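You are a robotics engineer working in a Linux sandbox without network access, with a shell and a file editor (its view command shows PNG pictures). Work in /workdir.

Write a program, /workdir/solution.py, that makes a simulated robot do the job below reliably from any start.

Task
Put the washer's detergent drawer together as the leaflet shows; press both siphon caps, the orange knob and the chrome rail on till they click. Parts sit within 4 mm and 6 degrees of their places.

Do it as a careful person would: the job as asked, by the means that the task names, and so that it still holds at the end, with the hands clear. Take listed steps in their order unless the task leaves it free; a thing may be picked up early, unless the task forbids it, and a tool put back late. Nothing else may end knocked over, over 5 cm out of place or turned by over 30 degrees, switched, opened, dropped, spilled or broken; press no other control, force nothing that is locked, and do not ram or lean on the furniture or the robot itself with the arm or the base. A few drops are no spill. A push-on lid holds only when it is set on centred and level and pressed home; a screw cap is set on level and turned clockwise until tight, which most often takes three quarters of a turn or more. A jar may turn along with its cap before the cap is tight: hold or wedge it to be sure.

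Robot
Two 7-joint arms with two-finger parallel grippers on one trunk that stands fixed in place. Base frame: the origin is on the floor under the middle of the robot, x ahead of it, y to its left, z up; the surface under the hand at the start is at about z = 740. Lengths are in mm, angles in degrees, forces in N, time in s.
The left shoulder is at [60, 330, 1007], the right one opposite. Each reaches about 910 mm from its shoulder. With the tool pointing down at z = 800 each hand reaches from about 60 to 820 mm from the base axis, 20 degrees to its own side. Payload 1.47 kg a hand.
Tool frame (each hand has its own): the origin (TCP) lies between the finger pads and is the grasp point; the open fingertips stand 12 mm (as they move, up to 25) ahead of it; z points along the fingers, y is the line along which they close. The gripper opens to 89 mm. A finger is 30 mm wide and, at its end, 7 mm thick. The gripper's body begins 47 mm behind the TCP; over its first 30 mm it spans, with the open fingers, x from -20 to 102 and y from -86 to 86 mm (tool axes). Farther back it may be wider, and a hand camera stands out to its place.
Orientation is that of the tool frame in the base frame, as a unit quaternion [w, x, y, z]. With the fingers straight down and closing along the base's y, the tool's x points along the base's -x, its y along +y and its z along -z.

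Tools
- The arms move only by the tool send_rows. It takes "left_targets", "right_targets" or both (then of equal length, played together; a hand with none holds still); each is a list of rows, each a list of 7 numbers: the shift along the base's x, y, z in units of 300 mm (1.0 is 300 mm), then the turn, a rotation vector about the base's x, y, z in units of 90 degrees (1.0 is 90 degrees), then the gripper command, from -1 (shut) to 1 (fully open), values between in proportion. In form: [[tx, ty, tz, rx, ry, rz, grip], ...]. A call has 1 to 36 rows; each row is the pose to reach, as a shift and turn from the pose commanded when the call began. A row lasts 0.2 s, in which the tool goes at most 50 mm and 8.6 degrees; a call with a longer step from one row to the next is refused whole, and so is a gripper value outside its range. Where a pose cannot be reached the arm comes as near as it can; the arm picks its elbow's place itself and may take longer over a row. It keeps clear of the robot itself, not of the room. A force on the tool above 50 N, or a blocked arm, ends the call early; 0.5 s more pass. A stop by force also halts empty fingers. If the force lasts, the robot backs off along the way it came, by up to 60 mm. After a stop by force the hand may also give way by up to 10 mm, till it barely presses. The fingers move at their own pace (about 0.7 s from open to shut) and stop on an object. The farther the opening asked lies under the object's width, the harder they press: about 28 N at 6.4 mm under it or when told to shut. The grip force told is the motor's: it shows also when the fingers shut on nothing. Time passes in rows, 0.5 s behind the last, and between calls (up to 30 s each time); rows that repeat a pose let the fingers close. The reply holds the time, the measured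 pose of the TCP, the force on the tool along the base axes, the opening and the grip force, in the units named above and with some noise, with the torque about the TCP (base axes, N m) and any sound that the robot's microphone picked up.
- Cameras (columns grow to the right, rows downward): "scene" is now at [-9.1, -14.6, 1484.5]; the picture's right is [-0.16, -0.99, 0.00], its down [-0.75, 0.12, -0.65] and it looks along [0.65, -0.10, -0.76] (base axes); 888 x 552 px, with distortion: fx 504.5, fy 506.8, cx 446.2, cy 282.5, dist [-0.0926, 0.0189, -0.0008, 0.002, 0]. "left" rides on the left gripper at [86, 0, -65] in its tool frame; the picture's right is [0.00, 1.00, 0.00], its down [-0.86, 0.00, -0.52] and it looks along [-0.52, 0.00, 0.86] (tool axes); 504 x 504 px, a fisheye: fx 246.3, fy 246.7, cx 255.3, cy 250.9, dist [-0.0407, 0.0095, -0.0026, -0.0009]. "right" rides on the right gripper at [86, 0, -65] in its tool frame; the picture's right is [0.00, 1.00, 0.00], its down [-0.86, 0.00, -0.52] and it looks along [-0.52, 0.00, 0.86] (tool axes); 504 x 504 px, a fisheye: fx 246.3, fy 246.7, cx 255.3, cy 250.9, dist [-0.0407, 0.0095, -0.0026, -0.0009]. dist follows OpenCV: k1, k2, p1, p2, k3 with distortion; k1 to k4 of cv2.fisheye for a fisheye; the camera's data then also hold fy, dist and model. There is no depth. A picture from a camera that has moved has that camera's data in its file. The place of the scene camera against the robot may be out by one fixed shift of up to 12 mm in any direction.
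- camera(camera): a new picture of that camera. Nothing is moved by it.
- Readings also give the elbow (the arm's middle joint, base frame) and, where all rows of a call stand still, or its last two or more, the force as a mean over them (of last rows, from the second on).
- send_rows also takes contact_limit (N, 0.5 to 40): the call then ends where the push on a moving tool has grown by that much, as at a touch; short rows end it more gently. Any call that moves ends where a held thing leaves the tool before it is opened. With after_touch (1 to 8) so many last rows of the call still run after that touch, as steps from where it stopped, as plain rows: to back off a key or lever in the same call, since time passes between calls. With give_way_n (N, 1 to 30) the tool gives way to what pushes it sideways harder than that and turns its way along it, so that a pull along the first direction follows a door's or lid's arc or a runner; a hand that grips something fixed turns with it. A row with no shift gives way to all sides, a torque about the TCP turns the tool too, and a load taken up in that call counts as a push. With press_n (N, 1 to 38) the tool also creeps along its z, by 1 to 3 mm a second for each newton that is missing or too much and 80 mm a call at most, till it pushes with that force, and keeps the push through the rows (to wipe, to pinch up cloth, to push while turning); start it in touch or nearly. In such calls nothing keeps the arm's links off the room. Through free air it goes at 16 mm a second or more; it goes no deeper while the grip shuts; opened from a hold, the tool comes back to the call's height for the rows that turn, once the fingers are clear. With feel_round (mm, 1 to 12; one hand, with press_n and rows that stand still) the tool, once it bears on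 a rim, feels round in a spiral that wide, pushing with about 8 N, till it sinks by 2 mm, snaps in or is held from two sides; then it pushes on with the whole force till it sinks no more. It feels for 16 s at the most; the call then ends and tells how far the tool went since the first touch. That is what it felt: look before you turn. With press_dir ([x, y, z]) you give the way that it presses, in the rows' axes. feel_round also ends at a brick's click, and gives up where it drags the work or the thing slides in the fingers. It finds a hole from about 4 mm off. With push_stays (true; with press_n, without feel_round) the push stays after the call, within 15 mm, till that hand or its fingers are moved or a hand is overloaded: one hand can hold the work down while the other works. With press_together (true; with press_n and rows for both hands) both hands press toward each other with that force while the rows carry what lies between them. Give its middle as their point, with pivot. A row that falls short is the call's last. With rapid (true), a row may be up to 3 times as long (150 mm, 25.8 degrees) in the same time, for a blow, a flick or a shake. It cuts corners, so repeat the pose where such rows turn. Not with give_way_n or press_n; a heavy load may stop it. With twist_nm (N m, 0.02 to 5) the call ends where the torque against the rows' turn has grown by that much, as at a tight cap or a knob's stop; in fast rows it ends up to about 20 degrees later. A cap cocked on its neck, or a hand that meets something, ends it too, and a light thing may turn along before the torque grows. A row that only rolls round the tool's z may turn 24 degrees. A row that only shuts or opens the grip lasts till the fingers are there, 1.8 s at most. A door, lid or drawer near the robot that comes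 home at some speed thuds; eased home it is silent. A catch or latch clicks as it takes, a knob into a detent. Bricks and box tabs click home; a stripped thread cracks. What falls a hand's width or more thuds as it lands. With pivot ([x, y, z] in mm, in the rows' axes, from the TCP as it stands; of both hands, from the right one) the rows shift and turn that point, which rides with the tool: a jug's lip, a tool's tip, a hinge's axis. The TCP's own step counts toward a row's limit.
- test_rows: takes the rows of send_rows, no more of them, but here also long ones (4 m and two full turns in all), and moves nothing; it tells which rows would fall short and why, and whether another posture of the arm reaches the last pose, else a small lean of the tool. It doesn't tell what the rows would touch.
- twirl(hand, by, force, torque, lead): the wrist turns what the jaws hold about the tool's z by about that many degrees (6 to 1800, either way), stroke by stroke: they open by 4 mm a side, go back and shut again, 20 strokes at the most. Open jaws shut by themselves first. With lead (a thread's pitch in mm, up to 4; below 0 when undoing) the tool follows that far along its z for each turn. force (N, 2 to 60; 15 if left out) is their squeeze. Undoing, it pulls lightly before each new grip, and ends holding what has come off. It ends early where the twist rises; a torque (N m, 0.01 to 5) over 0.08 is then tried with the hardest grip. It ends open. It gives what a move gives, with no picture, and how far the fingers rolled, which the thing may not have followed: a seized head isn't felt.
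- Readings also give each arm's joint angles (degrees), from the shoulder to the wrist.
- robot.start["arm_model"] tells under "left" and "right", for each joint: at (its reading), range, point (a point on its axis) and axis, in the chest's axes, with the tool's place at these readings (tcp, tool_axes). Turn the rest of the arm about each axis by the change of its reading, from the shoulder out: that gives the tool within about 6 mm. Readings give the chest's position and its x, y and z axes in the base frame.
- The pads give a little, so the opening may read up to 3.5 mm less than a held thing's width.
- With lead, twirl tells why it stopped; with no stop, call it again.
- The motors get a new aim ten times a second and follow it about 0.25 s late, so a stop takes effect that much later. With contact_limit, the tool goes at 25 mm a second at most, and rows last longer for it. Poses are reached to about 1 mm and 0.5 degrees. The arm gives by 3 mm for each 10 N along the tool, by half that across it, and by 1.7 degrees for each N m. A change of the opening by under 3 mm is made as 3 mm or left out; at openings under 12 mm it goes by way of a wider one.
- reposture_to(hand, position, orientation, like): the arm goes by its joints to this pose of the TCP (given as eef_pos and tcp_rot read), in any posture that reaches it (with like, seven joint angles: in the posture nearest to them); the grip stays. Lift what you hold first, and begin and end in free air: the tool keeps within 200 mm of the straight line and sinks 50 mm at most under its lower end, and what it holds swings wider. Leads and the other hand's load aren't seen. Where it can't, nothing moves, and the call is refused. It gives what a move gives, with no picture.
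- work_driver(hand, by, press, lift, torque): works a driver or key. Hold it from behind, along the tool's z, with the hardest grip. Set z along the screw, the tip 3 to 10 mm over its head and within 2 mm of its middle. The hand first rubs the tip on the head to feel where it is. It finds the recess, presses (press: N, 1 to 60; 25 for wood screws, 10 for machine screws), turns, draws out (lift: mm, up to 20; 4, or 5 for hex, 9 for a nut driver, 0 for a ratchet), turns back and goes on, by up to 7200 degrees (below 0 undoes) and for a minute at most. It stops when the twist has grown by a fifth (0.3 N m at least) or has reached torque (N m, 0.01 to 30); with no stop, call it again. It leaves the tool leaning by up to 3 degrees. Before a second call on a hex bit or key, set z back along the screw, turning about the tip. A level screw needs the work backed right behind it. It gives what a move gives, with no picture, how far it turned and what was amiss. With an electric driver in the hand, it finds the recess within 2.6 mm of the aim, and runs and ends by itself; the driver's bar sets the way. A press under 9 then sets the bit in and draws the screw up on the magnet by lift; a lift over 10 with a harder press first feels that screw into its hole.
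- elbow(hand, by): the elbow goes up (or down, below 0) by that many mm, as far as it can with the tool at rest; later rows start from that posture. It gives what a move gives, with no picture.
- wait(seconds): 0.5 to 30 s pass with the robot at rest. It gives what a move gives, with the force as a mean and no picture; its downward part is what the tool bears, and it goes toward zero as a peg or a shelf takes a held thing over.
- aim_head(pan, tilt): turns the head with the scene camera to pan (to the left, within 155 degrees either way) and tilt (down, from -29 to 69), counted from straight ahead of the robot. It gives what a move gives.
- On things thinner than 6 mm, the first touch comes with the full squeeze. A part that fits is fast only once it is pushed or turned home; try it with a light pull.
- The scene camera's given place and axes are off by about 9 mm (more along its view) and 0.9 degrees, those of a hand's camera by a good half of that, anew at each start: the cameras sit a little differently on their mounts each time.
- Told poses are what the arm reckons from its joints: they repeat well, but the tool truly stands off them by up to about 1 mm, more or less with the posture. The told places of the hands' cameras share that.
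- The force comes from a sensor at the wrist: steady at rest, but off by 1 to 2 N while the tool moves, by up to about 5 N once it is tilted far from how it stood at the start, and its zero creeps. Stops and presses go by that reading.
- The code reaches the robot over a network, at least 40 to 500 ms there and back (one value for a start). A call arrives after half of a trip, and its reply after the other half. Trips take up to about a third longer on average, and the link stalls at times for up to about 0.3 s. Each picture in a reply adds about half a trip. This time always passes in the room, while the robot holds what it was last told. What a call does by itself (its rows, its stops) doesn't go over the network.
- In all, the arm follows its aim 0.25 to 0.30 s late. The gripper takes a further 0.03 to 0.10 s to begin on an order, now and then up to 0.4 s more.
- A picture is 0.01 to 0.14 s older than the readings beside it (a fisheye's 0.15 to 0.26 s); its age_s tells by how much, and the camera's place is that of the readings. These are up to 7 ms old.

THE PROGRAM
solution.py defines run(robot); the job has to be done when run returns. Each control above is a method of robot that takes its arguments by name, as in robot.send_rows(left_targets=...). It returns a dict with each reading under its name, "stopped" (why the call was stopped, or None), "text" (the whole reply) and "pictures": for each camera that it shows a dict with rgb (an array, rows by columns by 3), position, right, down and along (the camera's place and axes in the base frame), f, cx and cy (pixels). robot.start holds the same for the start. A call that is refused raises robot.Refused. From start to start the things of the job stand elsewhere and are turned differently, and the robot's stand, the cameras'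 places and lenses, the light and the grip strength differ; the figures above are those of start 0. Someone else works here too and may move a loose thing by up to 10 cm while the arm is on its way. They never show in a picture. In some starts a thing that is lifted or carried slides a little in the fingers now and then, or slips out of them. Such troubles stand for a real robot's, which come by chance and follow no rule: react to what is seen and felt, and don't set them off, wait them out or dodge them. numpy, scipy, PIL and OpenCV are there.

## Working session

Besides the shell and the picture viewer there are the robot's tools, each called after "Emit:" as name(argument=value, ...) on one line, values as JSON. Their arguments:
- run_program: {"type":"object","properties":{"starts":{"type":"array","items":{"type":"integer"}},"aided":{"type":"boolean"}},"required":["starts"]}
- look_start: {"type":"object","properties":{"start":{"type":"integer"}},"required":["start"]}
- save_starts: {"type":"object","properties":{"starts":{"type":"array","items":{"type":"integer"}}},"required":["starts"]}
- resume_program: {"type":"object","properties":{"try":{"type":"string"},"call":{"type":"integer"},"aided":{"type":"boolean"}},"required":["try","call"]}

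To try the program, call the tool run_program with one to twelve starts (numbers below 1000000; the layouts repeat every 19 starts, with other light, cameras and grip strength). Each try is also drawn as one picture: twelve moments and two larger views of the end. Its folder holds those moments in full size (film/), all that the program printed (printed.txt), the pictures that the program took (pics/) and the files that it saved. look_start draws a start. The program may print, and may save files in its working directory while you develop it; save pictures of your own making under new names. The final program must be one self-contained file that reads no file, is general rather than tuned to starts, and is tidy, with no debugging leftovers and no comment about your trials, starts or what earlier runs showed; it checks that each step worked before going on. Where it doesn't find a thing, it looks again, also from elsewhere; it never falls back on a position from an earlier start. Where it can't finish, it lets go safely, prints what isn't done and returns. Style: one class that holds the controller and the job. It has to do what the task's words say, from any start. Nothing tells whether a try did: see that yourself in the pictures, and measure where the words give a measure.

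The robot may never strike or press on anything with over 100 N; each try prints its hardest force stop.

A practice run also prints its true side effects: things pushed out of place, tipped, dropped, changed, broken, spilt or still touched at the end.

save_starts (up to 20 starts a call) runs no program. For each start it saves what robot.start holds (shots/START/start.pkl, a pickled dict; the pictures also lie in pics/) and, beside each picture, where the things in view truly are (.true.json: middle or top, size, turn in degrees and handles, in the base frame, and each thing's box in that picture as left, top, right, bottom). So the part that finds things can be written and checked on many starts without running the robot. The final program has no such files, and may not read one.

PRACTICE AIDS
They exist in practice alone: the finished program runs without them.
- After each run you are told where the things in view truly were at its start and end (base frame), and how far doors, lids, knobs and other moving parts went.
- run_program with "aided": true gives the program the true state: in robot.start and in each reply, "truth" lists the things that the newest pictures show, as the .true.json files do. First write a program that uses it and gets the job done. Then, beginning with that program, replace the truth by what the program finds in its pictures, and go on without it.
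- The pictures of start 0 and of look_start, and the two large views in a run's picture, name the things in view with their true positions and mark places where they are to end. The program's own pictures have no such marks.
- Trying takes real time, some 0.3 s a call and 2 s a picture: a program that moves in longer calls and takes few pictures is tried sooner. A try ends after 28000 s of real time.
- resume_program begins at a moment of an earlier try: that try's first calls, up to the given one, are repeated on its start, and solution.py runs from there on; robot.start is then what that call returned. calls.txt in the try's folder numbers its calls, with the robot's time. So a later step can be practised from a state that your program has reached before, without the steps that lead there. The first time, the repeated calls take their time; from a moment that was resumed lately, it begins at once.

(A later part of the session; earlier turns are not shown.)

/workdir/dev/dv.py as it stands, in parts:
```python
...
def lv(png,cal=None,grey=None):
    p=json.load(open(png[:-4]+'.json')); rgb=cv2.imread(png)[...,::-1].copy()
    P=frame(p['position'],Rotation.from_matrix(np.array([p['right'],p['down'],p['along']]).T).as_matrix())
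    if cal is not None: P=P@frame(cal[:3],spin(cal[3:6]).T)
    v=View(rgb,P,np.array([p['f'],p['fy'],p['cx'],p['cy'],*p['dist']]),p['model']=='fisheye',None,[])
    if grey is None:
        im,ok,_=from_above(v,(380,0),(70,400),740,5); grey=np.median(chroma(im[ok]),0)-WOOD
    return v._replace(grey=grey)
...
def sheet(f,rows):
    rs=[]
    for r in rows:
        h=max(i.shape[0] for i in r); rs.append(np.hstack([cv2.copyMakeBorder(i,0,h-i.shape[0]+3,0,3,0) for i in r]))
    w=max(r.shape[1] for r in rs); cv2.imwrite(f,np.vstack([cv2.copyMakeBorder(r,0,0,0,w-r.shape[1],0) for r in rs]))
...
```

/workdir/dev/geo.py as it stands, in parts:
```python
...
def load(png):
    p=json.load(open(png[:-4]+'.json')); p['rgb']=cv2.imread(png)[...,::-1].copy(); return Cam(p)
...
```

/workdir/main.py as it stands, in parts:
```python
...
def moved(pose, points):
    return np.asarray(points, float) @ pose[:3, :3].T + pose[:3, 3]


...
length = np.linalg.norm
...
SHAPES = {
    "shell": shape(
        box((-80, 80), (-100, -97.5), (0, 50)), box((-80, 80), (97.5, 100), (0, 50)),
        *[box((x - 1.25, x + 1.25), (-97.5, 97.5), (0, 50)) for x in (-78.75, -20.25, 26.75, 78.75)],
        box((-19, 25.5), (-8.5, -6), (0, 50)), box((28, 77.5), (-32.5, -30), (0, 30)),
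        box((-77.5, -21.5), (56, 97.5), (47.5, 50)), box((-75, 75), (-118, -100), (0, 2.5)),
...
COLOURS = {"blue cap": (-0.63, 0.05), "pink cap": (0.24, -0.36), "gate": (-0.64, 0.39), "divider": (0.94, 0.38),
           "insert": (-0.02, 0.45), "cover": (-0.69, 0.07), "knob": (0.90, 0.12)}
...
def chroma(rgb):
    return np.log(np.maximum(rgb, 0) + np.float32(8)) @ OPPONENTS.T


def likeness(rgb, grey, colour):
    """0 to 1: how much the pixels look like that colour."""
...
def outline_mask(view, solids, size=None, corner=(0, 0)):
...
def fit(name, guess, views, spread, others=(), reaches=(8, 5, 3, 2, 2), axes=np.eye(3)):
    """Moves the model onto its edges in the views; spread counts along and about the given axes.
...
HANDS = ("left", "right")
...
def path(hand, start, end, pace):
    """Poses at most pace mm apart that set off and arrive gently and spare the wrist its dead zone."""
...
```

```bash
cd /workdir && cat solution.py && cat dev/hook.py && cat dev/dv.py && cat dev/ed.py && cat dev/mont.py && ls runs runs/013_start0 | head -80
```

```text
import sys; sys.path.insert(0,'/workdir/dev')
from hook import *
def run(robot):
    go(robot)
"dev wrapper: logs calls, keeps overlays of fits, saves the state at checkpoints, can force drops"
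from dv import *
import main,time,traceback,os
LOG=[]
_fit=main.fit
def fit_logged(name,guess,views,*a,**k):
    f=_fit(name,guess,views,*a,**k); LOG.append((name,views,f)); del LOG[:-12]; return f
main.fit=fit_logged
class Spy:
    def __init__(s,r,n=0): s.r=r; s.n=n; s.Refused=r.Refused; s.start=r.start; s.t=r.start['time']
    def __getattr__(s,k):
        def call(**kw):
            out=getattr(s.r,k)(**kw); s.n+=1; s.t=out.get('time',s.t)
            txt=' | '.join(l for l in out['text'].split('\n') if l and not l.startswith(('time','left_','right_','chest','head pan','left joints','right joints')))
            if k!='camera' and txt and ('changed by as much' not in txt[:160] or 'heard' in txt): print(f'  [{s.n} t={s.t}]',txt[:22] if 'changed by as much' in txt else txt[:200]+str(out.get('left_joint angles') if 'left_targets' in kw else out.get('right_joint angles'))*('reach' in txt))
            return out
        return call
def r1(a): return np.round(np.asarray(a,float),1)
class Dev(DrawerAssembly):
    now=None; drops=(); drop_rows=(2,9); rng=np.random.default_rng()
    def save(s,tag):
        pickle.dump({k:v for k,v in s.__dict__.items() if k not in('robot','reading')},open(f'state_{s.robot.n}.pkl','wb')); print(f'== {tag}: call {s.robot.n} t={s.robot.t} real={time.time()-T0:.0f} cpu={time.process_time():.0f}')
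    def crops(s,name,views,f,tag,size=220):
        out=[]
        for v,m in zip(views,f.matches):
            im=draw(v,name,f.pose,m,size=size); cv2.putText(im,f'{s.robot.n} {tag} {f.score:.2f}',(2,12),0,.4,(0,255,255),1); out.append(cv2.copyMakeBorder(im,0,max(0,size-im.shape[0]),0,max(0,size-im.shape[1]),0))
        return out
    def locate(s,name,view,centre,thorough):
        f=super().locate(name,view,centre,thorough)
        if thorough:
            print(f'  {s.robot.n} locate',name,round(f.score,2),None if f.pose is None else f'{r1(moved(f.pose,SHAPES[name].centre))} x{bearing(f.pose[:3,0]):.0f} z{bearing(f.pose[:3,2]):.0f} tilt{angle_between(f.pose[:3,2],Z):.0f}')
            if f.pose is not None and (f.score<.7 or name in s.fallen): CROPS.extend(s.crops(name,[view],f,'loc'))
        return f
    def find_large(s,name,*a):
        f=super().find_large(name,*a); print(f'  {s.robot.n} large',name,round(f.score,2),r1(f.pose[:3,3]),round(bearing(f.pose[:3,0]))); return f
    def refit_shell(s,views,covers=()):
        b=s.at['shell']
        try: super().refit_shell(views,covers)
        finally: s.sh=(round(float(LOG[-1][2].score),2),r1((s.at['shell']-b)[:2,3]))
        if len(views)==1 and (s.sh[0]<.7 or length(s.sh[1])>2): print(f'  {s.robot.n} refit',*s.sh)
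    def find_in_hand(s,views):
        n=s.held.name; b=s.held.pose; del LOG[:]
        try: super().find_in_hand(views)
        finally:
            f=best_fit([l[2] for l in LOG if l[0]==n]); CROPS.extend(s.crops(n,views,f,'hand'))
            d=inverse(s.seat(n))@f.pose
            print(f'  {s.robot.n} hand {n} {f.score:.2f} shell',*s.sh,'off',r1(d[:3,3]),r1(spin_vector(d)),'slid',r1((s.held.pose-b)[:3,3]) if s.held else None)
    def calibrate(s,hand):
        super().calibrate(hand); print('  cal',hand,show(s.mount[hand]),show(s.at['shell']))
    def close_on(s,hand,name,tool,held,width):
        try: super().close_on(hand,name,tool,held,width)
        finally: print(f'  {s.robot.n} close',name,hand,r1(posture(tool)),width,s.gap(hand))
    def release(s,margin):
        if margin<10: d=inverse(s.seat(s.held.name))@s.held_pose(); print(f'  {s.robot.n} release',r1(d[:3,3]))
        super().release(margin)
    def touch(s,hand,shift,force,pace=2):
        t=super().touch(hand,shift,force,pace)
        if force==12 and s.held: print(f'  {s.robot.n} down',t,r1((inverse(s.seat(s.held.name))@s.held_pose())[:3,3]))
        elif s.opening[hand]==0 and not s.held: print(f'  {s.robot.n} touch',force,t,round(s.tool(hand)[2,3]-fingertip(0)-s.table,1),r1(s.reading[f'{hand}_force']))
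        return t
    def send(s,hand,poses,**o):
        if s.holding(hand) and s.held.name in s.drops and length((poses[-1]-s.tool(hand))[:2,3])>100:
            s.drops=list(s.drops); s.drops.remove(s.held.name); k=min(int(s.rng.integers(*s.drop_rows)),len(poses)-2); start=s.tool(hand)
            rows=[np.r_[(p-start)[:3,3]/300,spin_vector(p@inverse(start))/90,2*(s.opening[hand] if i<k-2 else min(89,s.held.width+8))/OPEN-1].tolist() for i,p in enumerate(poses[:k+1])]
            s.reading=s.robot.send_rows(**{f'{hand}_targets':rows}); print('  forced drop at row',k,r1(s.tool(hand)[:3,3]))
            poses=[s.tool(hand)]*3; o={}
        super().send(hand,poses,**o)
    def fit_part(s,name):
        if s.now!=name: s.now=name; s.save(name)
        return super().fit_part(name)
CROPS=[]; T0=time.time()
def finish():
    for k in range(0,len(CROPS),40): sheet(f'fits{k//40}.png',[CROPS[i:i+8] for i in range(k,min(k+40,len(CROPS)),8)])
def start(robot,state=None):
    n=int(state.split('_')[-1][:-4]) if state else 0
    j=Dev(Spy(robot,n))
    if state: j.__dict__.update(pickle.load(open(state,'rb')))
    return j
def go(robot,parts=None,drops=(),state=None):
    j=start(robot,state); j.drops=drops
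    try:
        if parts is None: j.run()
        else:
            if not state: j.prepare()
            for n in parts:
                try: j.persist(j.fit_part,n)
                except Setback as e:
                    print('FAILED',n,e)
                    if j.held: j.put_down()
            j.stand_back()
    except Exception: traceback.print_exc(file=sys.stdout)
    finish(); print(f'end t={j.robot.t} real={time.time()-T0:.0f} cpu={time.process_time():.0f}')
import sys,json,glob,pickle; sys.path.insert(0,'/workdir')
from main import *
np.set_printoptions(suppress=True,precision=2,linewidth=170)
TN={'detergent drawer shell':'shell','liquid gate':'gate','drawer divider':'divider','prewash insert':'insert','softener cover':'cover','drawer front panel':'panel','blue siphon cap':'blue cap','pink siphon cap':'pink cap','release knob':'knob','chrome grip rail':'rail','drawer front tray':'right tray','drawer insert tray':'left tray'}
def lv(png,cal=None,grey=None):
    p=json.load(open(png[:-4]+'.json')); rgb=cv2.imread(png)[...,::-1].copy()
    P=frame(p['position'],Rotation.from_matrix(np.array([p['right'],p['down'],p['along']]).T).as_matrix())
    if cal is not None: P=P@frame(cal[:3],spin(cal[3:6]).T)
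    v=View(rgb,P,np.array([p['f'],p['fy'],p['cx'],p['cy'],*p['dist']]),p['model']=='fisheye',None,[])
    if grey is None:
        im,ok,_=from_above(v,(380,0),(70,400),740,5); grey=np.median(chroma(im[ok]),0)-WOOD
    return v._replace(grey=grey)
def truth(s):
    T={}
    for c in ('scene','left','right'):
        for t in json.load(open(f'/workdir/shots/{s}/pics/000_{c}.true.json'))['things']:
            if t['name'] in TN: T[TN[t['name']]]=t
    return T
def tpose(n,t):
    P=level(0,0,0,t['yaw'])
    if 'cap' in n: P=P@frame(axes=spin(Y*-90))
    return shifted(P,np.array(t['centre'])-moved(P,SHAPES[n].centre))
def draw(view,n,pose,match,s=3,pad=12,size=None):
    px=project(view,moved(pose,SHAPES[n].corners)); lo=np.clip(px.min(0)-pad,0,view.rgb.shape[1]-30).astype(int); hi=np.maximum(px.max(0)+pad,lo+20).astype(int)
    im=view.rgb[lo[1]:hi[1],lo[0]:hi[0],::-1]
    if im.size==0: return np.zeros((20,20,3),np.uint8)
    if size: s=size/max(im.shape[:2])
    im=cv2.resize(im,None,fx=s,fy=s,interpolation=cv2.INTER_CUBIC)
    if match is not None and len(match[0]):
        r=misses(view,pose,match)
        for p,w,e in zip(project(view,moved(pose,match[0])),match[3],r):
            cv2.circle(im,tuple(np.round(((p-lo+.5)*s-.5)*8).astype(int)),8,(0,255,0) if w>.3 and abs(e)<1 else (0,0,255),-1,cv2.LINE_AA,3)
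    return im
def sheet(f,rows):
    rs=[]
    for r in rows:
        h=max(i.shape[0] for i in r); rs.append(np.hstack([cv2.copyMakeBorder(i,0,h-i.shape[0]+3,0,3,0) for i in r]))
    w=max(r.shape[1] for r in rs); cv2.imwrite(f,np.vstack([cv2.copyMakeBorder(r,0,0,0,w-r.shape[1],0) for r in rs]))
def show(P): return np.r_[P[:3,3],spin_vector(P)].round(2)
def sub(p,*pairs):
    p='/workdir/src/'+{1:'1_geom',2:'2_vision',3:'3_hand',4:'4_job'}[p]+'.py' if isinstance(p,int) else p
    s=open(p).read()
    for a,b in pairs:
        assert s.count(a)==1,(a,s.count(a))
        s=s.replace(a,b)
    open(p,'w').write(s)
import sys,cv2,numpy as np
# mont.py out cols scale [rot] files
out,cols,sc=sys.argv[1],int(sys.argv[2]),float(sys.argv[3]); fs=sys.argv[4:]
rot=False; crop=None
while fs[0] in('rot',) or fs[0].startswith('crop='):
    if fs[0]=='rot': rot=True
    else: crop=[int(v) for v in fs[0][5:].split(',')]
    fs=fs[1:]
ims=[]
for f in fs:
    i=cv2.imread(f)
    if crop: i=i[crop[1]:crop[3],crop[0]:crop[2]]
    if rot: i=i[::-1,::-1]
    i=cv2.resize(i,None,fx=sc,fy=sc,interpolation=cv2.INTER_CUBIC if sc>1 else cv2.INTER_AREA)
    cv2.putText(i,f.split('/')[-1][:-4],(4,14),0,.45,(0,255,255),1); ims.append(i)
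h=max(i.shape[0] for i in ims); w=max(i.shape[1] for i in ims)
ims=[cv2.copyMakeBorder(i,0,h-i.shape[0],0,w-i.shape[1],0) for i in ims]
while len(ims)%cols: ims.append(ims[0]*0)
cv2.imwrite(out,np.vstack([np.hstack(ims[k:k+cols]) for k in range(0,len(ims),cols)]))
runs:
002_start4
003_start4
004_start4
005_start9
006_start9
007_start9
008_start9
009_start9
010_start9
011_start1
011_start12
011_start5
012_start1
012_start15
012_start4
012_start5
013_start0
013_start1
013_start12
013_start14
013_start5
013_start6

runs/013_start0:
calls.txt
film
film.png
pics
printed.txt
solution.py
```

```bash
cd /workdir && for s in 0 5 12; do echo "### $s"; cut -c1-220 runs/013_start$s/printed.txt | grep -v -E '^(left_|right_|chest|head pan|left j|right j|    )' | head -70; done
```

```text
### 0
  5 large shell 0.97 [707.3 -54.2 740. ] -79
  5 large left tray 0.69 [688.4 235.3 740. ] 83
  5 large right tray 0.66 [ 696.5 -330.3  740. ] 81
  7 large shell 0.97 [684.7 -49.8 740. ] -79
Setback: the shell has been moved.
  16 large shell 0.95 [685.4 -49.7 740. ] -79
  18 large shell 0.96 [685.5 -49.8 740. ] -79
Setback: the shell has been moved.
  27 large shell 0.95 [685.2 -50.2 740. ] -79
  29 large shell 0.95 [685.9 -50.1 740. ] -79
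Setback: the shell has been moved.
  38 large shell 0.97 [685.2 -50.2 740. ] -79
  40 large shell 0.96 [685.4 -49.9 740. ] -79
Setback: the shell has been moved.
  49 large shell 0.95 [685.5 -49.9 740. ] -79
  51 large shell 0.96 [685.5 -50.  740. ] -79
Setback: the shell has been moved.
  60 large shell 0.96 [685.8 -50.1 740. ] -79
  62 large shell 0.96 [685.3 -50.1 740. ] -79
Setback: the shell has been moved.
Given up after too many setbacks in one step. Not done: blue cap, pink cap, gate, divider, insert, cover, knob, panel, rail.
end t=138.0 real=170 cpu=23
### 5
  6 large shell 0.96 [695.1 -49.6 740. ] -90
  6 large left tray 0.58 [709.7 201.4 740. ] 101
  6 large right tray 0.67 [ 740.2 -333.   740. ] 86
  8 large shell 0.98 [693.8 -69.7 740. ] -91
  [15 t=39.0] stopped in row 6 (right hand): the held thing left the tool; the commanded pose is now the measured one
  16 touch 4 True 50.1 [-0.1  0.   0.6]
Setback: stopped in row 6 (right hand): the held thing left the tool; the commanded pose is now the measured one.
  23 large shell 0.97 [695.5 -69.2 740. ] -90
  25 large shell 0.96 [695.6 -69.2 740. ] -90
  35 touch 4 True 29.9 [-0.3  0.4 -2.2]
  39 large shell 0.98 [439.5  -0.  740. ] 0
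  42 touch 3 True 50.1 [0.  0.4 0.6]
  cal right [-4.3  -2.64  3.31 -0.16  0.68  0.09] [441.1    0.85 740.1    0.     0.    -0.15]
  cal left [-1.67 -2.95 -0.02  0.11 -0.4   0.09] [439.16  -0.53 740.1    0.     0.    -0.76]
== blue cap: call 60 t=140.3 real=183 cpu=12
  62 locate blue cap 0.85 [641.5 108.9 756.9] x59 z58 tilt85
  65 locate blue cap 0.97 [642.8 108.5 756.5] x70 z58 tilt84
  68 close blue cap left [651.7 122.9 774.4  58.4   0.    0. ] 26 25.2
  78 locate blue cap 0.92 [439.  190.4 752. ] x-83 z104 tilt85
  81 locate blue cap 0.94 [439.8 190.2 751.6] x-86 z105 tilt83
  84 close blue cap left [433.3 215.4 768.4 -75.5  -0.  -55. ] 26 25.5
  90 hand blue cap 0.65 shell 0.77 [ 2.  -0.4] off [-0.1  0.5 84.8] [ 0.3  0.5 -0.8] slid [ 1.2 -0.5 -1.3]
  93 hand blue cap 0.66 shell 0.76 [-0.1 -0. ] off [ 0.9 -0.  43.7] [-0.5 -0.2  0.3] slid [ 0.8 -0.2 -0.7]
  [95 t=218.6] heard: snap | stopped 
  95 down True [ 0.7 -0.   0.8]
  95 release [ 0.7 -0.   0.8]
  100 refit 0.94 [-2.2 -1.7]
  102 touch 4 True 66.2 [-0.4  0.7  0.4]
== pink cap: call 103 t=233.7 real=309 cpu=14
  106 locate pink cap 0.86 [628.2 176.2 759.6] x28 z147 tilt91
  109 locate pink cap 0.89 [627.3 176.4 760. ] x124 z147 tilt88
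  112 close pink cap left [605.5 190.7 775.4 -33.2   0.  -55. ] 26 25.5
  118 hand pink cap 0.41 shell 0.87 [2.8 0.9] off [-4.2  0.1 82.6] [ 0.4 -0.7 -0.2] slid [-0.9 -0.8  2.4]
  121 hand pink cap 0.46 shell 0.85 [0. 0.] off [-1.4 -0.4 43.7] [-0.5  4.2 -0.4] slid [-1.1  0.   1.2]
  124 hand pink cap 0.44 shell 0.82 [ 0.1 -0. ] off [-0.   0.2 43.6] [-0.1 -1.   0.2] slid [0.5 0.4 0.1]
  [126 t=275.2] heard: snap | stopped 
  126 down True [ 0.8 -0.9  1.1]
  126 release [ 0.8 -0.9  1.1]
  131 refit 0.96 [-2.7 -1.5]
  133 touch 4 True 66.3 [-0.4  0.7  0.4]
== gate: call 134 t=290.4 real=388 cpu=16
  138 locate gate 0.93 [778.4 121.6 774.8] x99 z-146 tilt0
  141 locate gate 0.88 [778.5 122.6 774.9] x99 z-158 tilt0
  144 close gate left [777.7 126.3 813.3 -80.9   0.3 -24. ] 12 12.0
  150 hand gate 0.44 shell 0.66 [-0.1 -0.3] off [ 0.4  0.6 94.5] [-0.   0.3 -1. ] slid [ 0.5 -0.1 -2.2]
  153 hand gate 0.38 shell 0.62 [-0.3 -0. ] off [ 1.3 -0.1 52.7] [-0.4 -0.1  0.2] slid [0.3 0.2 0.1]
  155 down True [-0.1 -0.3  1.4]
  155 release [-0.1 -0.3  1.4]
  162 touch 4 True 65.7 [-0.8  0.2 -0.3]
== divider: call 163 t=351.6 real=477 cpu=17
  166 locate divider 0.7 [758.1 241.3 775.2] x100 z-33 tilt0
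  168 locate divider 0.79 [757.2 240.5 775.3] x102 z-1 tilt0
  171 close divider left [757.4 240.5 813.9 -77.9  -0.2   0. ] 12 12.0
  177 hand divider 0.79 shell 0.75 [2.1 0.7] off [-0.7 -1.  91.2] [ 1.   0.5 -0.4] slid [1.1 0.1 0.6]
  180 hand divider 0.84 shell 0.74 [0.2 0.2] off [-0.1 -0.7 53.5] [-0.  -0.3 -0. ] slid [-0.1 -0.1 -0.9]
  182 down True [ 0.8 -0.6  0.5]
  182 release [ 0.8 -0.6  0.5]
  187 refit 0.92 [-2.1 -0.3]
  189 touch 4 True 65.8 [-0.8  0.9  0. ]
== insert: call 190 t=404.5 real=551 cpu=18
  192 locate insert 0.0 None
  194 locate insert 0.0 None
  196 locate insert 0.0 None
  198 locate insert 0.0 None
  200 locate insert 0.0 None
  204 locate insert 0.0 None
  206 locate insert 0.0 None
  208 locate insert 0.0 None
  210 locate insert 0.0 None
  212 locate insert 0.0 None
### 12
  6 large shell 0.97 [675.9 -23.6 740. ] -68
  6 large left tray 0.73 [712.6 258.  740. ] 0
  6 large right tray 0.66 [ 736.2 -299.6  740. ] 94
  8 large shell 0.96 [677.8 -36.4 740. ] -68
  11 refit 0.89 [-2.1 -5.7]
  18 touch 4 True 30.1 [-0.3 -0.4 -2.8]
  22 large shell 0.98 [436.6  -0.3 740. ] 0
  25 touch 3 True 51.0 [0.4 0.1 0.4]
  cal right [-3.08  3.08  9.04 -0.08  0.5   0.08] [433.09   0.4  741.     0.     0.    -0.12]
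  cal left [-0.54  5.16 -7.87 -0.24 -0.06  0.58] [433.48   0.84 741.     0.     0.    -0.46]
== blue cap: call 43 t=99.2 real=132 cpu=9
  45 locate blue cap 0.97 [704.6 153.5 757.8] x70 z79 tilt87
  48 locate blue cap 0.97 [705.4 153.4 757.7] x71 z79 tilt89
  51 close blue cap left [707.8 165.2 776.7  78.8  -0.  -24. ] 26 26.0
  61 locate blue cap 0.85 [437.3 190.5 753.2] x-73 z105 tilt87
  64 locate blue cap 0.94 [437.3 190.  752.3] x-77 z105 tilt88
  67 close blue cap left [429.9 217.6 769.3 -75.    0.  -55. ] 26 25.7
  73 hand blue cap 0.62 shell 0.83 [-0.5 -0.6] off [ 2.3  1.6 85.1] [ 0.5 -2.1 -0.1] slid [ 0.2 -0.5 -1.8]
  76 hand blue cap 0.52 shell 0.81 [-0.3  0.3] off [-0.7 -0.2 43.8] [-0.   1.6 -0.3] slid [-0.5 -0.9  0.6]
  79 hand blue cap 0.63 shell 0.81 [ 0. -0.] off [-0.1 -0.3 44. ] [-0.4  0.6  0.1] slid [-0.4  0.5  0.8]
  81 down False [-0.7 -0.5  6.1]
  81 release [-0.7 -0.5  6.1]
  88 touch 4 True 66.0 [0.4 0.1 0.9]
  [89 t=194.4] heard: snap | stopped 
  89 touch 38 True 65.1 [0.1 0.6 2.2]
== pink cap: call 90 t=196.4 real=268 cpu=12
  93 locate pink cap 0.83 [626.3 220.4 759.9] x-121 z2 tilt91
  96 locate pink cap 0.95 [628.8 219.9 760. ] x-16 z3 tilt87
  99 close pink cap left [645.8 220.8 776.8   2.8  -0.    0. ] 26 25.7
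  109 locate pink cap 0.81 [439.7 188.9 756. ] x-69 z105 tilt86
  112 locate pink cap 0.94 [440.2 189.7 755.3] x-12 z104 tilt87
  115 close pink cap left [433.7 215.  771.  -75.6  -0.  -55. ] 26 25.7
  121 hand pink cap 0.35 shell 0.83 [-1.  -0.4] off [-0.1  1.4 84. ] [-0.1 -3.4 -0.7] slid [-1.4 -0.6  1. ]
  124 hand pink cap 0.42 shell 0.82 [-0.  -0.3] off [ 0.9 -0.8 43.9] [-0.1 -1.1 -0.1] slid [ 0.3  0.4 -0.2]
  126 down False [-0.1 -0.3  6.5]
  126 release [-0.1 -0.3  6.5]
  133 touch 4 True 66.4 [ 0.2 -0.3  0.5]
  [134 t=285.3] heard: snap | stopped 
  134 touch 38 True 65.1 [-0.4  0.7  2.6]
== gate: call 135 t=287.3 real=392 cpu=14
  138 locate gate 0.92 [771.4 173.3 775.8] x90 z-70 tilt0
  140 locate gate 0.77 [772.  172.6 775.9] x90 z-67 tilt0
  143 close gate left [770.2 172.5 817.2  -0.3   0.1 -12. ] 26 26.0
  149 hand gate 0.48 shell 0.83 [-0.1 -0.2] off [ 0.1  0.8 93.3] [-0.8  0.2 -0.1] slid [ 0.2  0.1 -1.2]
  152 hand gate 0.43 shell 0.82 [-0. -0.] off [ 0.3 -0.1 52.8] [-0.1  0.5 -0.1] slid [-0.3 -0.1  0.2]
  154 down True [ 0.3 -0.5  1.7]
  154 release [ 0.3 -0.5  1.7]
  161 touch 4 True 65.2 [ 0.  -0.2  1.3]
== divider: call 162 t=339.2 real=468 cpu=15
  165 locate divider 0.61 [771.2 294.  775.7] x-91 z-2 tilt0
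  167 locate divider 0.83 [771.9 293.3 775.8] x-89 z4 tilt0
  170 close divider left [771.2 293.3 814.4 -89.    2.8  -0. ] 12 12.4
  176 hand divider 0.82 shell 0.88 [-1.   0.5] off [ 2.2 -0.3 91.4] [-0.5 -1.3 -0.5] slid [1.  0.6 0.2]
  179 hand divider 0.89 shell 0.83 [ 0.2 -0.1] off [-0.5 -0.5 52.4] [-0.3  0.9  0.1] slid [-0.5  0.  -0.2]
  181 down True [0.6 0.4 0.5]
  181 release [0.6 0.4 0.5]
  188 touch 4 True 65.1 [0.3 0.2 0.4]
== insert: call 189 t=391.5 real=542 cpu=16
  191 locate insert 0.0 None
  193 locate insert 0.0 None
  195 locate insert 0.0 None
  197 locate insert 0.0 None
  201 locate insert 0.0 None
  203 locate insert 0.0 None
  205 locate insert 0.0 None
  207 locate insert 0.0 None
  209 locate insert 0.0 None
  211 locate insert 0.0 None
  213 locate insert 0.0 None
  215 locate insert 0.0 None
```

```bash
cd /workdir && ls runs/013_start5/pics | tail -30 | tr '\n' ' '; echo; ls runs/013_start12/pics | tail -50 | tr '\n' ' '; echo; ls runs/013_start0/pics | head -20 | tr '\n' ' '; sed -n 188,196p runs/013_start5/calls.txt | cut -c1-200
```

```text
498_right.json 498_right.png 500_right.json 500_right.png 502_right.json 502_right.png 504_right.json 504_right.png 507_right.json 507_right.png 509_right.json 509_right.png 511_right.json 511_right.png 513_right.json 513_right.png 515_right.json 515_right.png 518_left.json 518_left.png 520_left.json 520_left.png 522_left.json 522_left.png 524_left.json 524_left.png 526_left.json 526_left.png 528_left.json 528_left.png 
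394_right.json 394_right.png 396_right.json 396_right.png 399_right.json 399_right.png 401_right.json 401_right.png 403_right.json 403_right.png 405_right.json 405_right.png 407_right.json 407_right.png 409_right.json 409_right.png 411_right.json 411_right.png 413_right.json 413_right.png 420_right.json 420_right.png 422_right.json 422_right.png 424_right.json 424_right.png 426_right.json 426_right.png 428_right.json 428_right.png 430_right.json 430_right.png 432_right.json 432_right.png 434_right.json 434_right.png 436_right.json 436_right.png 438_right.json 438_right.png 441_right.json 441_right.png 443_right.json 443_right.png 445_right.json 445_right.png 447_right.json 447_right.png 449_right.json 449_right.png 
000_left.json 000_left.png 000_right.json 000_right.png 000_scene.json 000_scene.png 007_scene.json 007_scene.png 010_right.json 010_right.png 014_right.json 014_right.png 022_right.json 022_right.png 024_right.json 024_right.png 028_right.json 028_right.png 036_right.json 036_right.png 188 398.3 s send_rows
189 402.4 s send_rows
190 404.5 s send_rows
191 409.0 s send_rows
192 409.3 s camera
193 413.6 s send_rows
194 414.0 s camera
195 418.9 s send_rows
196 419.3 s camera
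```

```bash
cd /workdir && ls runs/013_start5/pics/*.png | xargs -n1 basename | tr '\n' ' ' | cut -c1-1400; echo; ls runs/013_start12/pics/*.png | xargs -n1 basename | tr '\n' ' ' | cut -c1-1400
```

```text
000_left.png 000_right.png 000_scene.png 008_scene.png 011_right.png 015_right.png 031_right.png 033_right.png 037_right.png 052_right.png 060_right.png 062_right.png 065_right.png 067_right.png 071_left.png 074_left.png 076_left.png 079_left.png 081_left.png 085_left.png 101_left.png 104_left.png 114_left.png 115_right.png 117_left.png 118_right.png 126_left.png 133_left.png 136_left.png 146_left.png 147_right.png 149_left.png 150_right.png 152_left.png 153_right.png 161_left.png 169_left.png 172_left.png 181_left.png 182_right.png 185_left.png 186_right.png 194_left.png 200_left.png 203_left.png 211_left.png 212_right.png 215_left.png 216_right.png 223_left.png 229_right.png 231_right.png 233_right.png 235_right.png 238_right.png 242_right.png 244_right.png 247_right.png 249_right.png 251_right.png 253_right.png 255_right.png 257_right.png 260_right.png 262_right.png 265_left.png 267_left.png 269_left.png 271_left.png 274_left.png 276_left.png 281_right.png 283_right.png 285_right.png 288_right.png 290_right.png 292_right.png 294_right.png 296_right.png 298_right.png 300_right.png 302_right.png 305_right.png 307_right.png 309_right.png 311_right.png 313_right.png 316_left.png 319_left.png 321_left.png 323_left.png 325_left.png 327_left.png 332_right.png 334_right.png 337_right.png 339_right.png 341_right.png 343_right.png 345_right.png 347_right.png 349_right.png 352_right.pn

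000_left.png 000_right.png 000_scene.png 008_scene.png 011_right.png 015_right.png 030_right.png 038_right.png 040_right.png 043_right.png 045_right.png 049_left.png 052_left.png 054_left.png 057_left.png 059_left.png 063_left.png 080_left.png 083_left.png 094_left.png 095_right.png 097_left.png 098_right.png 100_left.png 101_right.png 110_left.png 118_left.png 122_left.png 137_left.png 140_left.png 149_left.png 150_right.png 153_left.png 154_right.png 162_left.png 170_left.png 172_left.png 181_left.png 182_right.png 184_left.png 185_right.png 193_left.png 199_left.png 202_left.png 211_left.png 212_right.png 214_left.png 215_right.png 222_left.png 228_right.png 230_right.png 233_right.png 235_right.png 239_right.png 241_right.png 243_right.png 246_right.png 248_right.png 250_right.png 252_right.png 254_right.png 256_right.png 259_right.png 261_right.png 264_left.png 267_right.png 275_right.png 277_right.png 279_right.png 282_right.png 284_right.png 286_right.png 288_right.png 290_right.png 292_right.png 294_right.png 297_right.png 299_right.png 301_right.png 303_right.png 305_right.png 312_right.png 314_right.png 316_right.png 318_right.png 320_right.png 322_right.png 324_right.png 327_right.png 329_right.png 331_right.png 333_right.png 335_right.png 337_right.png 339_right.png 341_right.png 348_right.png 350_right.png 352_right.png 354_right.png 356_right.png 358_right.png 361
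```

```bash
cd /workdir && python3 dev/mont.py /tmp/m.png 3 1 runs/013_start5/pics/{011,229,231}_right.png runs/013_start12/pics/{011,228,230}_right.png
```

```text
(no output)
```

View /tmp/m.png

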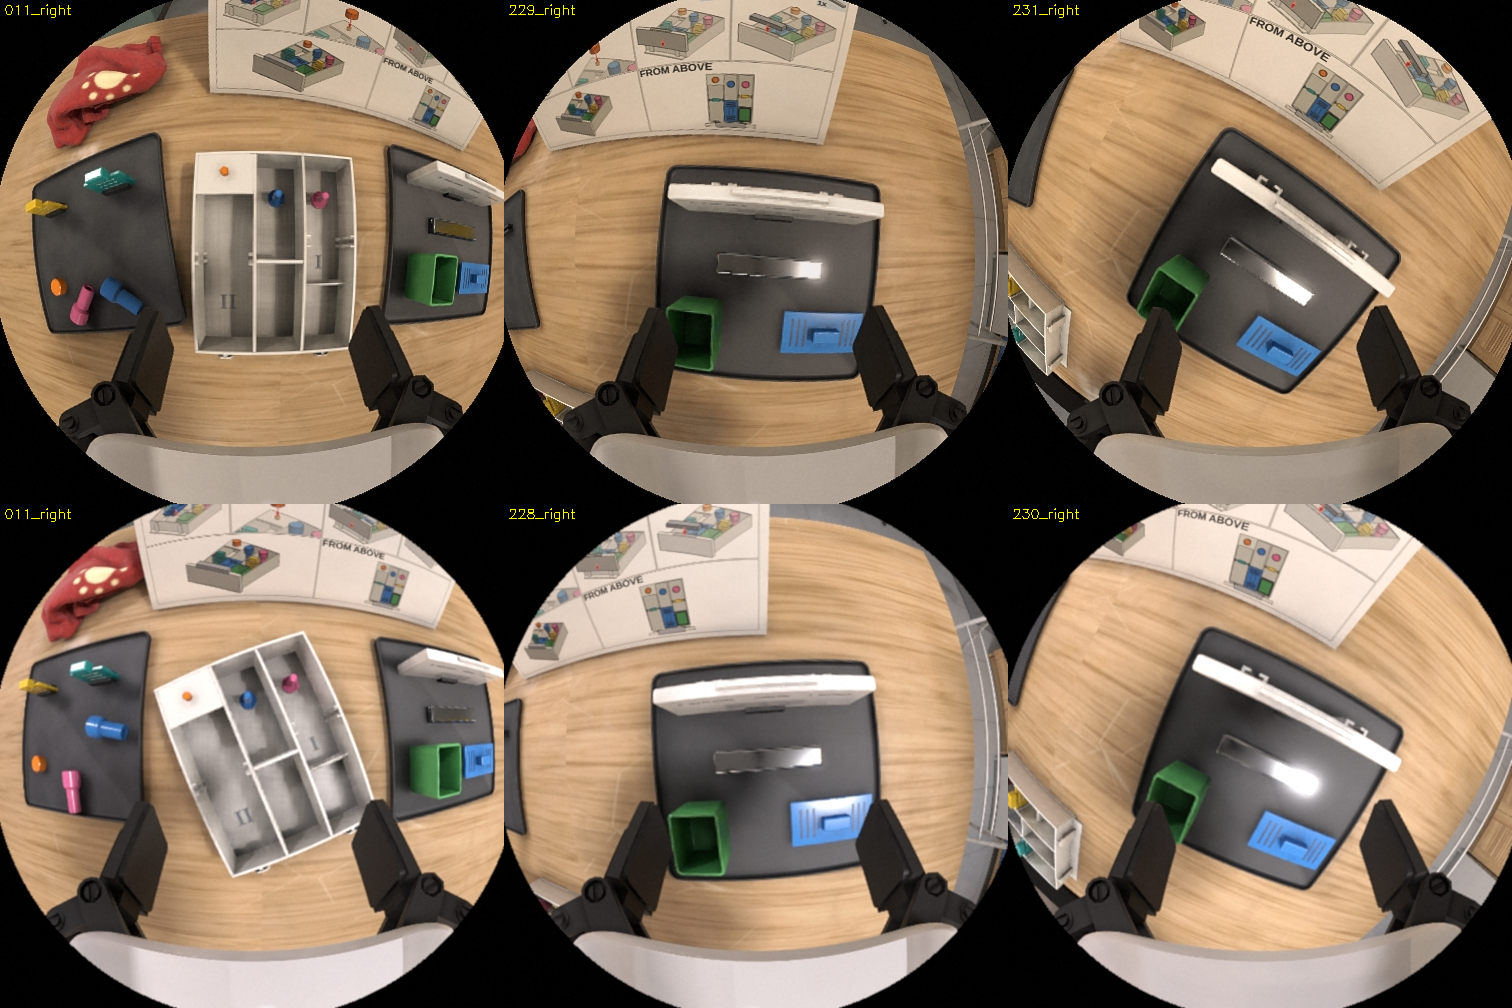

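```bash
cd /workdir && ls shots | tr '\n' ' '; ls runs/013_start5/*.pkl runs/013_start12/*.pkl; cat > /tmp/t2.py <<'E'
import sys; sys.path.insert(0,'/workdir/dev')
from dv import *
rows=[]
for s,n,fs in ((5,190,(229,231,233)),(12,189,(228,230,233))):
    st=pickle.load(open(f'/workdir/runs/013_start{s}/state_{n}.pkl','rb'))
    print(st['grey'])
    r=[]
    for f in fs:
        v=lv(f'/workdir/runs/013_start{s}/pics/{f:03d}_right.png',grey=st['grey']['right'])
        m=likeness(cv2.GaussianBlur(v.rgb,(0,0),.7),v.grey,COLOURS['insert'])
        r.append(cv2.cvtColor(np.uint8(m*255),cv2.COLOR_GRAY2BGR))
    rows.append(r)
sheet('/tmp/m.png',rows)
E
python3 /tmp/t2.py
```

```text
0 1 10 11 12 13 14 15 16 17 18 2 3 4 5 6 7 8 9 runs/013_start12/state_135.pkl
runs/013_start12/state_162.pkl
runs/013_start12/state_189.pkl
runs/013_start12/state_43.pkl
runs/013_start12/state_90.pkl
runs/013_start5/state_103.pkl
runs/013_start5/state_134.pkl
runs/013_start5/state_163.pkl
runs/013_start5/state_190.pkl
runs/013_start5/state_60.pkl
{'scene': array([0.1 , 0.01]), 'right': array([-0.17, -0.03]), 'left': array([ 0.11, -0.01])}
{'scene': array([ 0.  , -0.01]), 'right': array([-0.22, -0.05]), 'left': array([ 0.07, -0.02])}
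```

View /tmp/m.png

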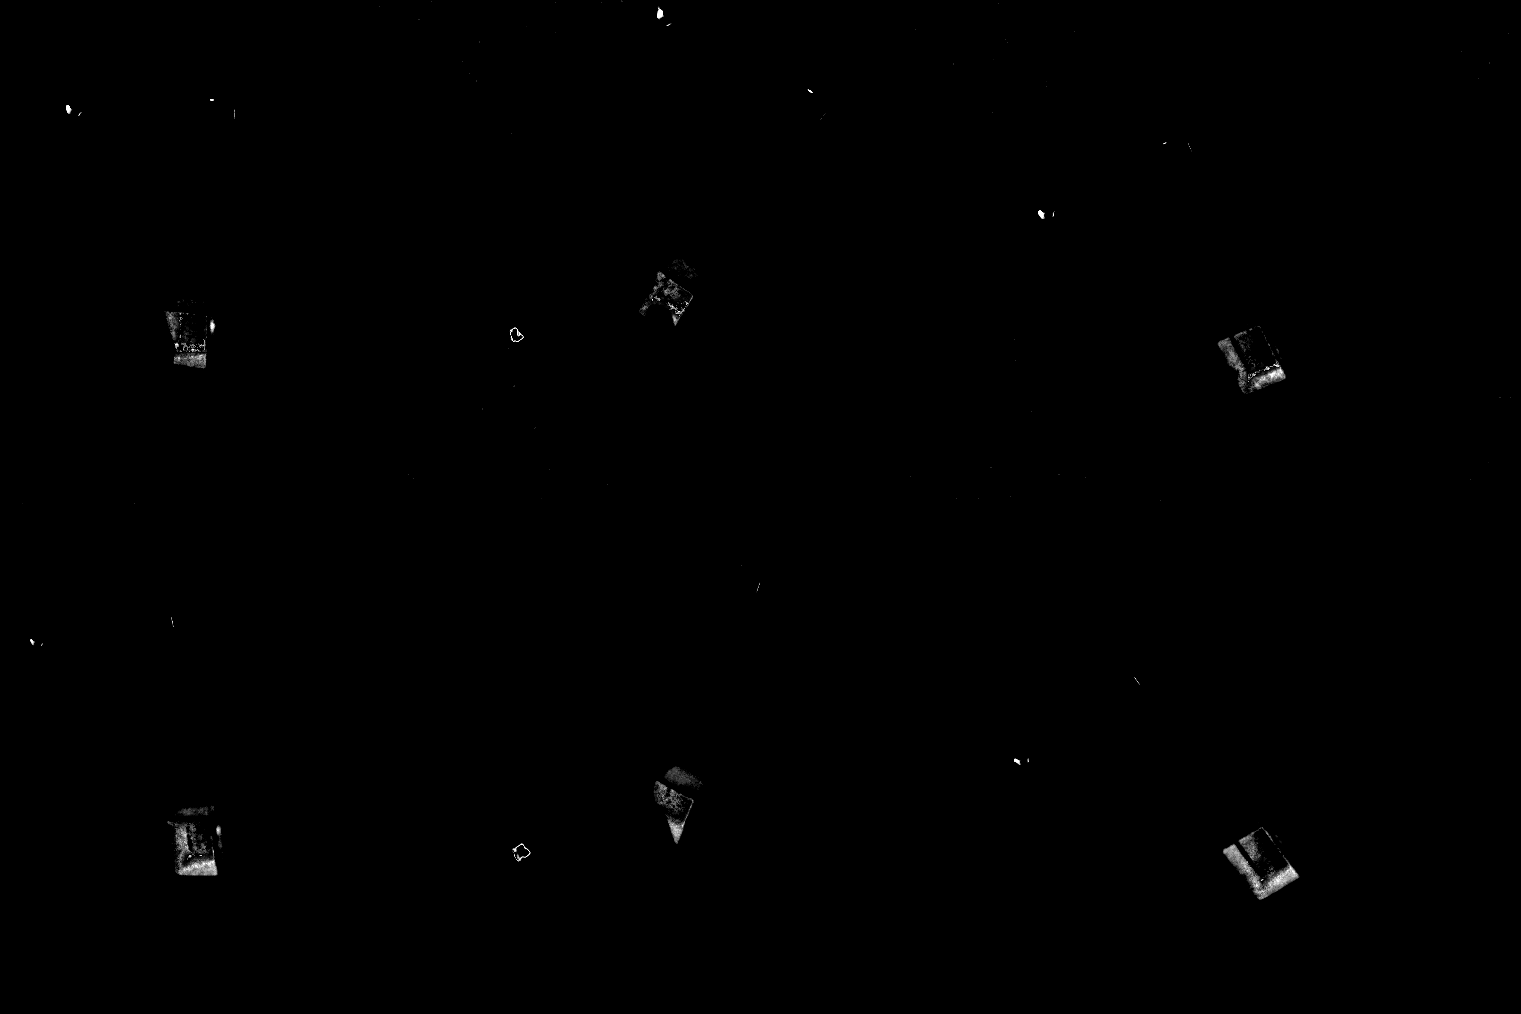

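```bash
cd /workdir && cat > /tmp/t3.py <<'E'
import sys; sys.path.insert(0,'/workdir/dev')
from dv import *
import os
for d in sorted(glob.glob('/workdir/runs/01[123]_*')):
    sts=sorted(glob.glob(d+'/state_*.pkl'),key=lambda f:int(f.split('_')[-1][:-4]))
    if not sts: continue
    try: st=pickle.load(open(sts[0],'rb'))
    except Exception as e: print(d,e); continue
    S=st['at']['shell']
    for hand in HANDS:
        out=[]
        for f in sorted(glob.glob(f'{d}/pics/0[3-7]*_{hand}.png')):
            v=lv(f,grey=np.zeros(2)); v=v._replace(pose=v.pose@st['mount'][hand])
            dist=length(v.pose[:3,3]-moved(S,(0,0,50)))
            if not 200<dist<260 or fit('shell',S,[v],(2,2,1,1,1,1),reaches=(3,)).score<.6: continue
            m=outline_mask(v,[moved(S,SHAPES['shell'].corners)])
            ring=cv2.dilate(m,np.ones((41,41)))-cv2.dilate(m,np.ones((11,11)))
            c=chroma(v.rgb.astype(np.float32)); ok=(v.rgb.max(-1)<250)&(v.rgb.max(-1)>90)
            out.append(np.r_[np.median(c[(m>0)&ok],0),np.median(c[(ring>0)&ok],0)])
        if out:
            o=np.array(out); print(d[-12:],hand[0],len(o),'shell',o.mean(0)[:2],'sd',o.std(0)[:2],'wood-shell',(o[:,2:]-o[:,:2]).mean(0),'old grey',st['grey'].get(hand))
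E
python3 /tmp/t3.py
```

```text
s/011_start1 l 7 shell [ 0.04 -0.  ] sd [0.01 0.  ] wood-shell [0.27 0.03] old grey [-0.01 -0.02]
s/011_start1 r 4 shell [ 0.02 -0.  ] sd [0.01 0.  ] wood-shell [0.26 0.03] old grey [-0.04 -0.02]
/011_start12 l 8 shell [ 0.11 -0.01] sd [0.01 0.  ] wood-shell [0.26 0.03] old grey [ 0.07 -0.02]
/011_start12 r 3 shell [ 0.06 -0.01] sd [0.01 0.  ] wood-shell [0.26 0.03] old grey [-0.21 -0.05]
s/011_start5 l 4 shell [0.16 0.01] sd [0. 0.] wood-shell [0.26 0.03] old grey [ 0.11 -0.01]
s/011_start5 r 2 shell [0.13 0.01] sd [0. 0.] wood-shell [0.25 0.02] old grey [-0.13 -0.02]
/012_start15 l 7 shell [ 0.02 -0.01] sd [0.01 0.  ] wood-shell [0.28 0.03] old grey [-0.02 -0.03]
/012_start15 r 4 shell [ 0.01 -0.  ] sd [0. 0.] wood-shell [0.28 0.02] old grey [-0.04 -0.02]
s/012_start4 l 7 shell [0.04 0.01] sd [0.01 0.  ] wood-shell [0.28 0.03] old grey [ 0.01 -0.01]
s/012_start4 r 4 shell [0.08 0.01] sd [0.01 0.  ] wood-shell [0.27 0.03] old grey [-0.19 -0.03]
s/012_start5 l 4 shell [0.16 0.01] sd [0. 0.] wood-shell [0.26 0.03] old grey [ 0.11 -0.01]
s/012_start5 r 2 shell [0.13 0.01] sd [0. 0.] wood-shell [0.25 0.02] old grey [-0.13 -0.03]
s/013_start1 l 4 shell [ 0.04 -0.  ] sd [0. 0.] wood-shell [0.27 0.03] old grey [-0.01 -0.02]
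s/013_start1 r 5 shell [ 0.01 -0.  ] sd [0. 0.] wood-shell [0.27 0.03] old grey [-0.06 -0.02]
/013_start12 l 4 shell [ 0.1  -0.01] sd [0. 0.] wood-shell [0.27 0.03] old grey [ 0.07 -0.02]
/013_start12 r 5 shell [ 0.06 -0.01] sd [0. 0.] wood-shell [0.26 0.03] old grey [-0.22 -0.05]
/013_start14 l 4 shell [ 0.06 -0.  ] sd [0. 0.] wood-shell [0.28 0.03] old grey [ 0.04 -0.01]
/013_start14 r 5 shell [ 0.08 -0.01] sd [0.01 0.  ] wood-shell [0.27 0.03] old grey [ 0.02 -0.02]
s/013_start5 l 4 shell [0.16 0.01] sd [0. 0.] wood-shell [0.26 0.03] old grey [ 0.11 -0.01]
s/013_start5 r 5 shell [0.13 0.01] sd [0. 0.] wood-shell [0.26 0.03] old grey [-0.17 -0.03]
s/013_start6 l 4 shell [-0.05 -0.01] sd [0.01 0.  ] wood-shell [0.27 0.02] old grey [-0.09 -0.03]
s/013_start6 r 5 shell [-0.04 -0.01] sd [0.01 0.  ] wood-shell [0.26 0.02] old grey [-0.09 -0.03]
```

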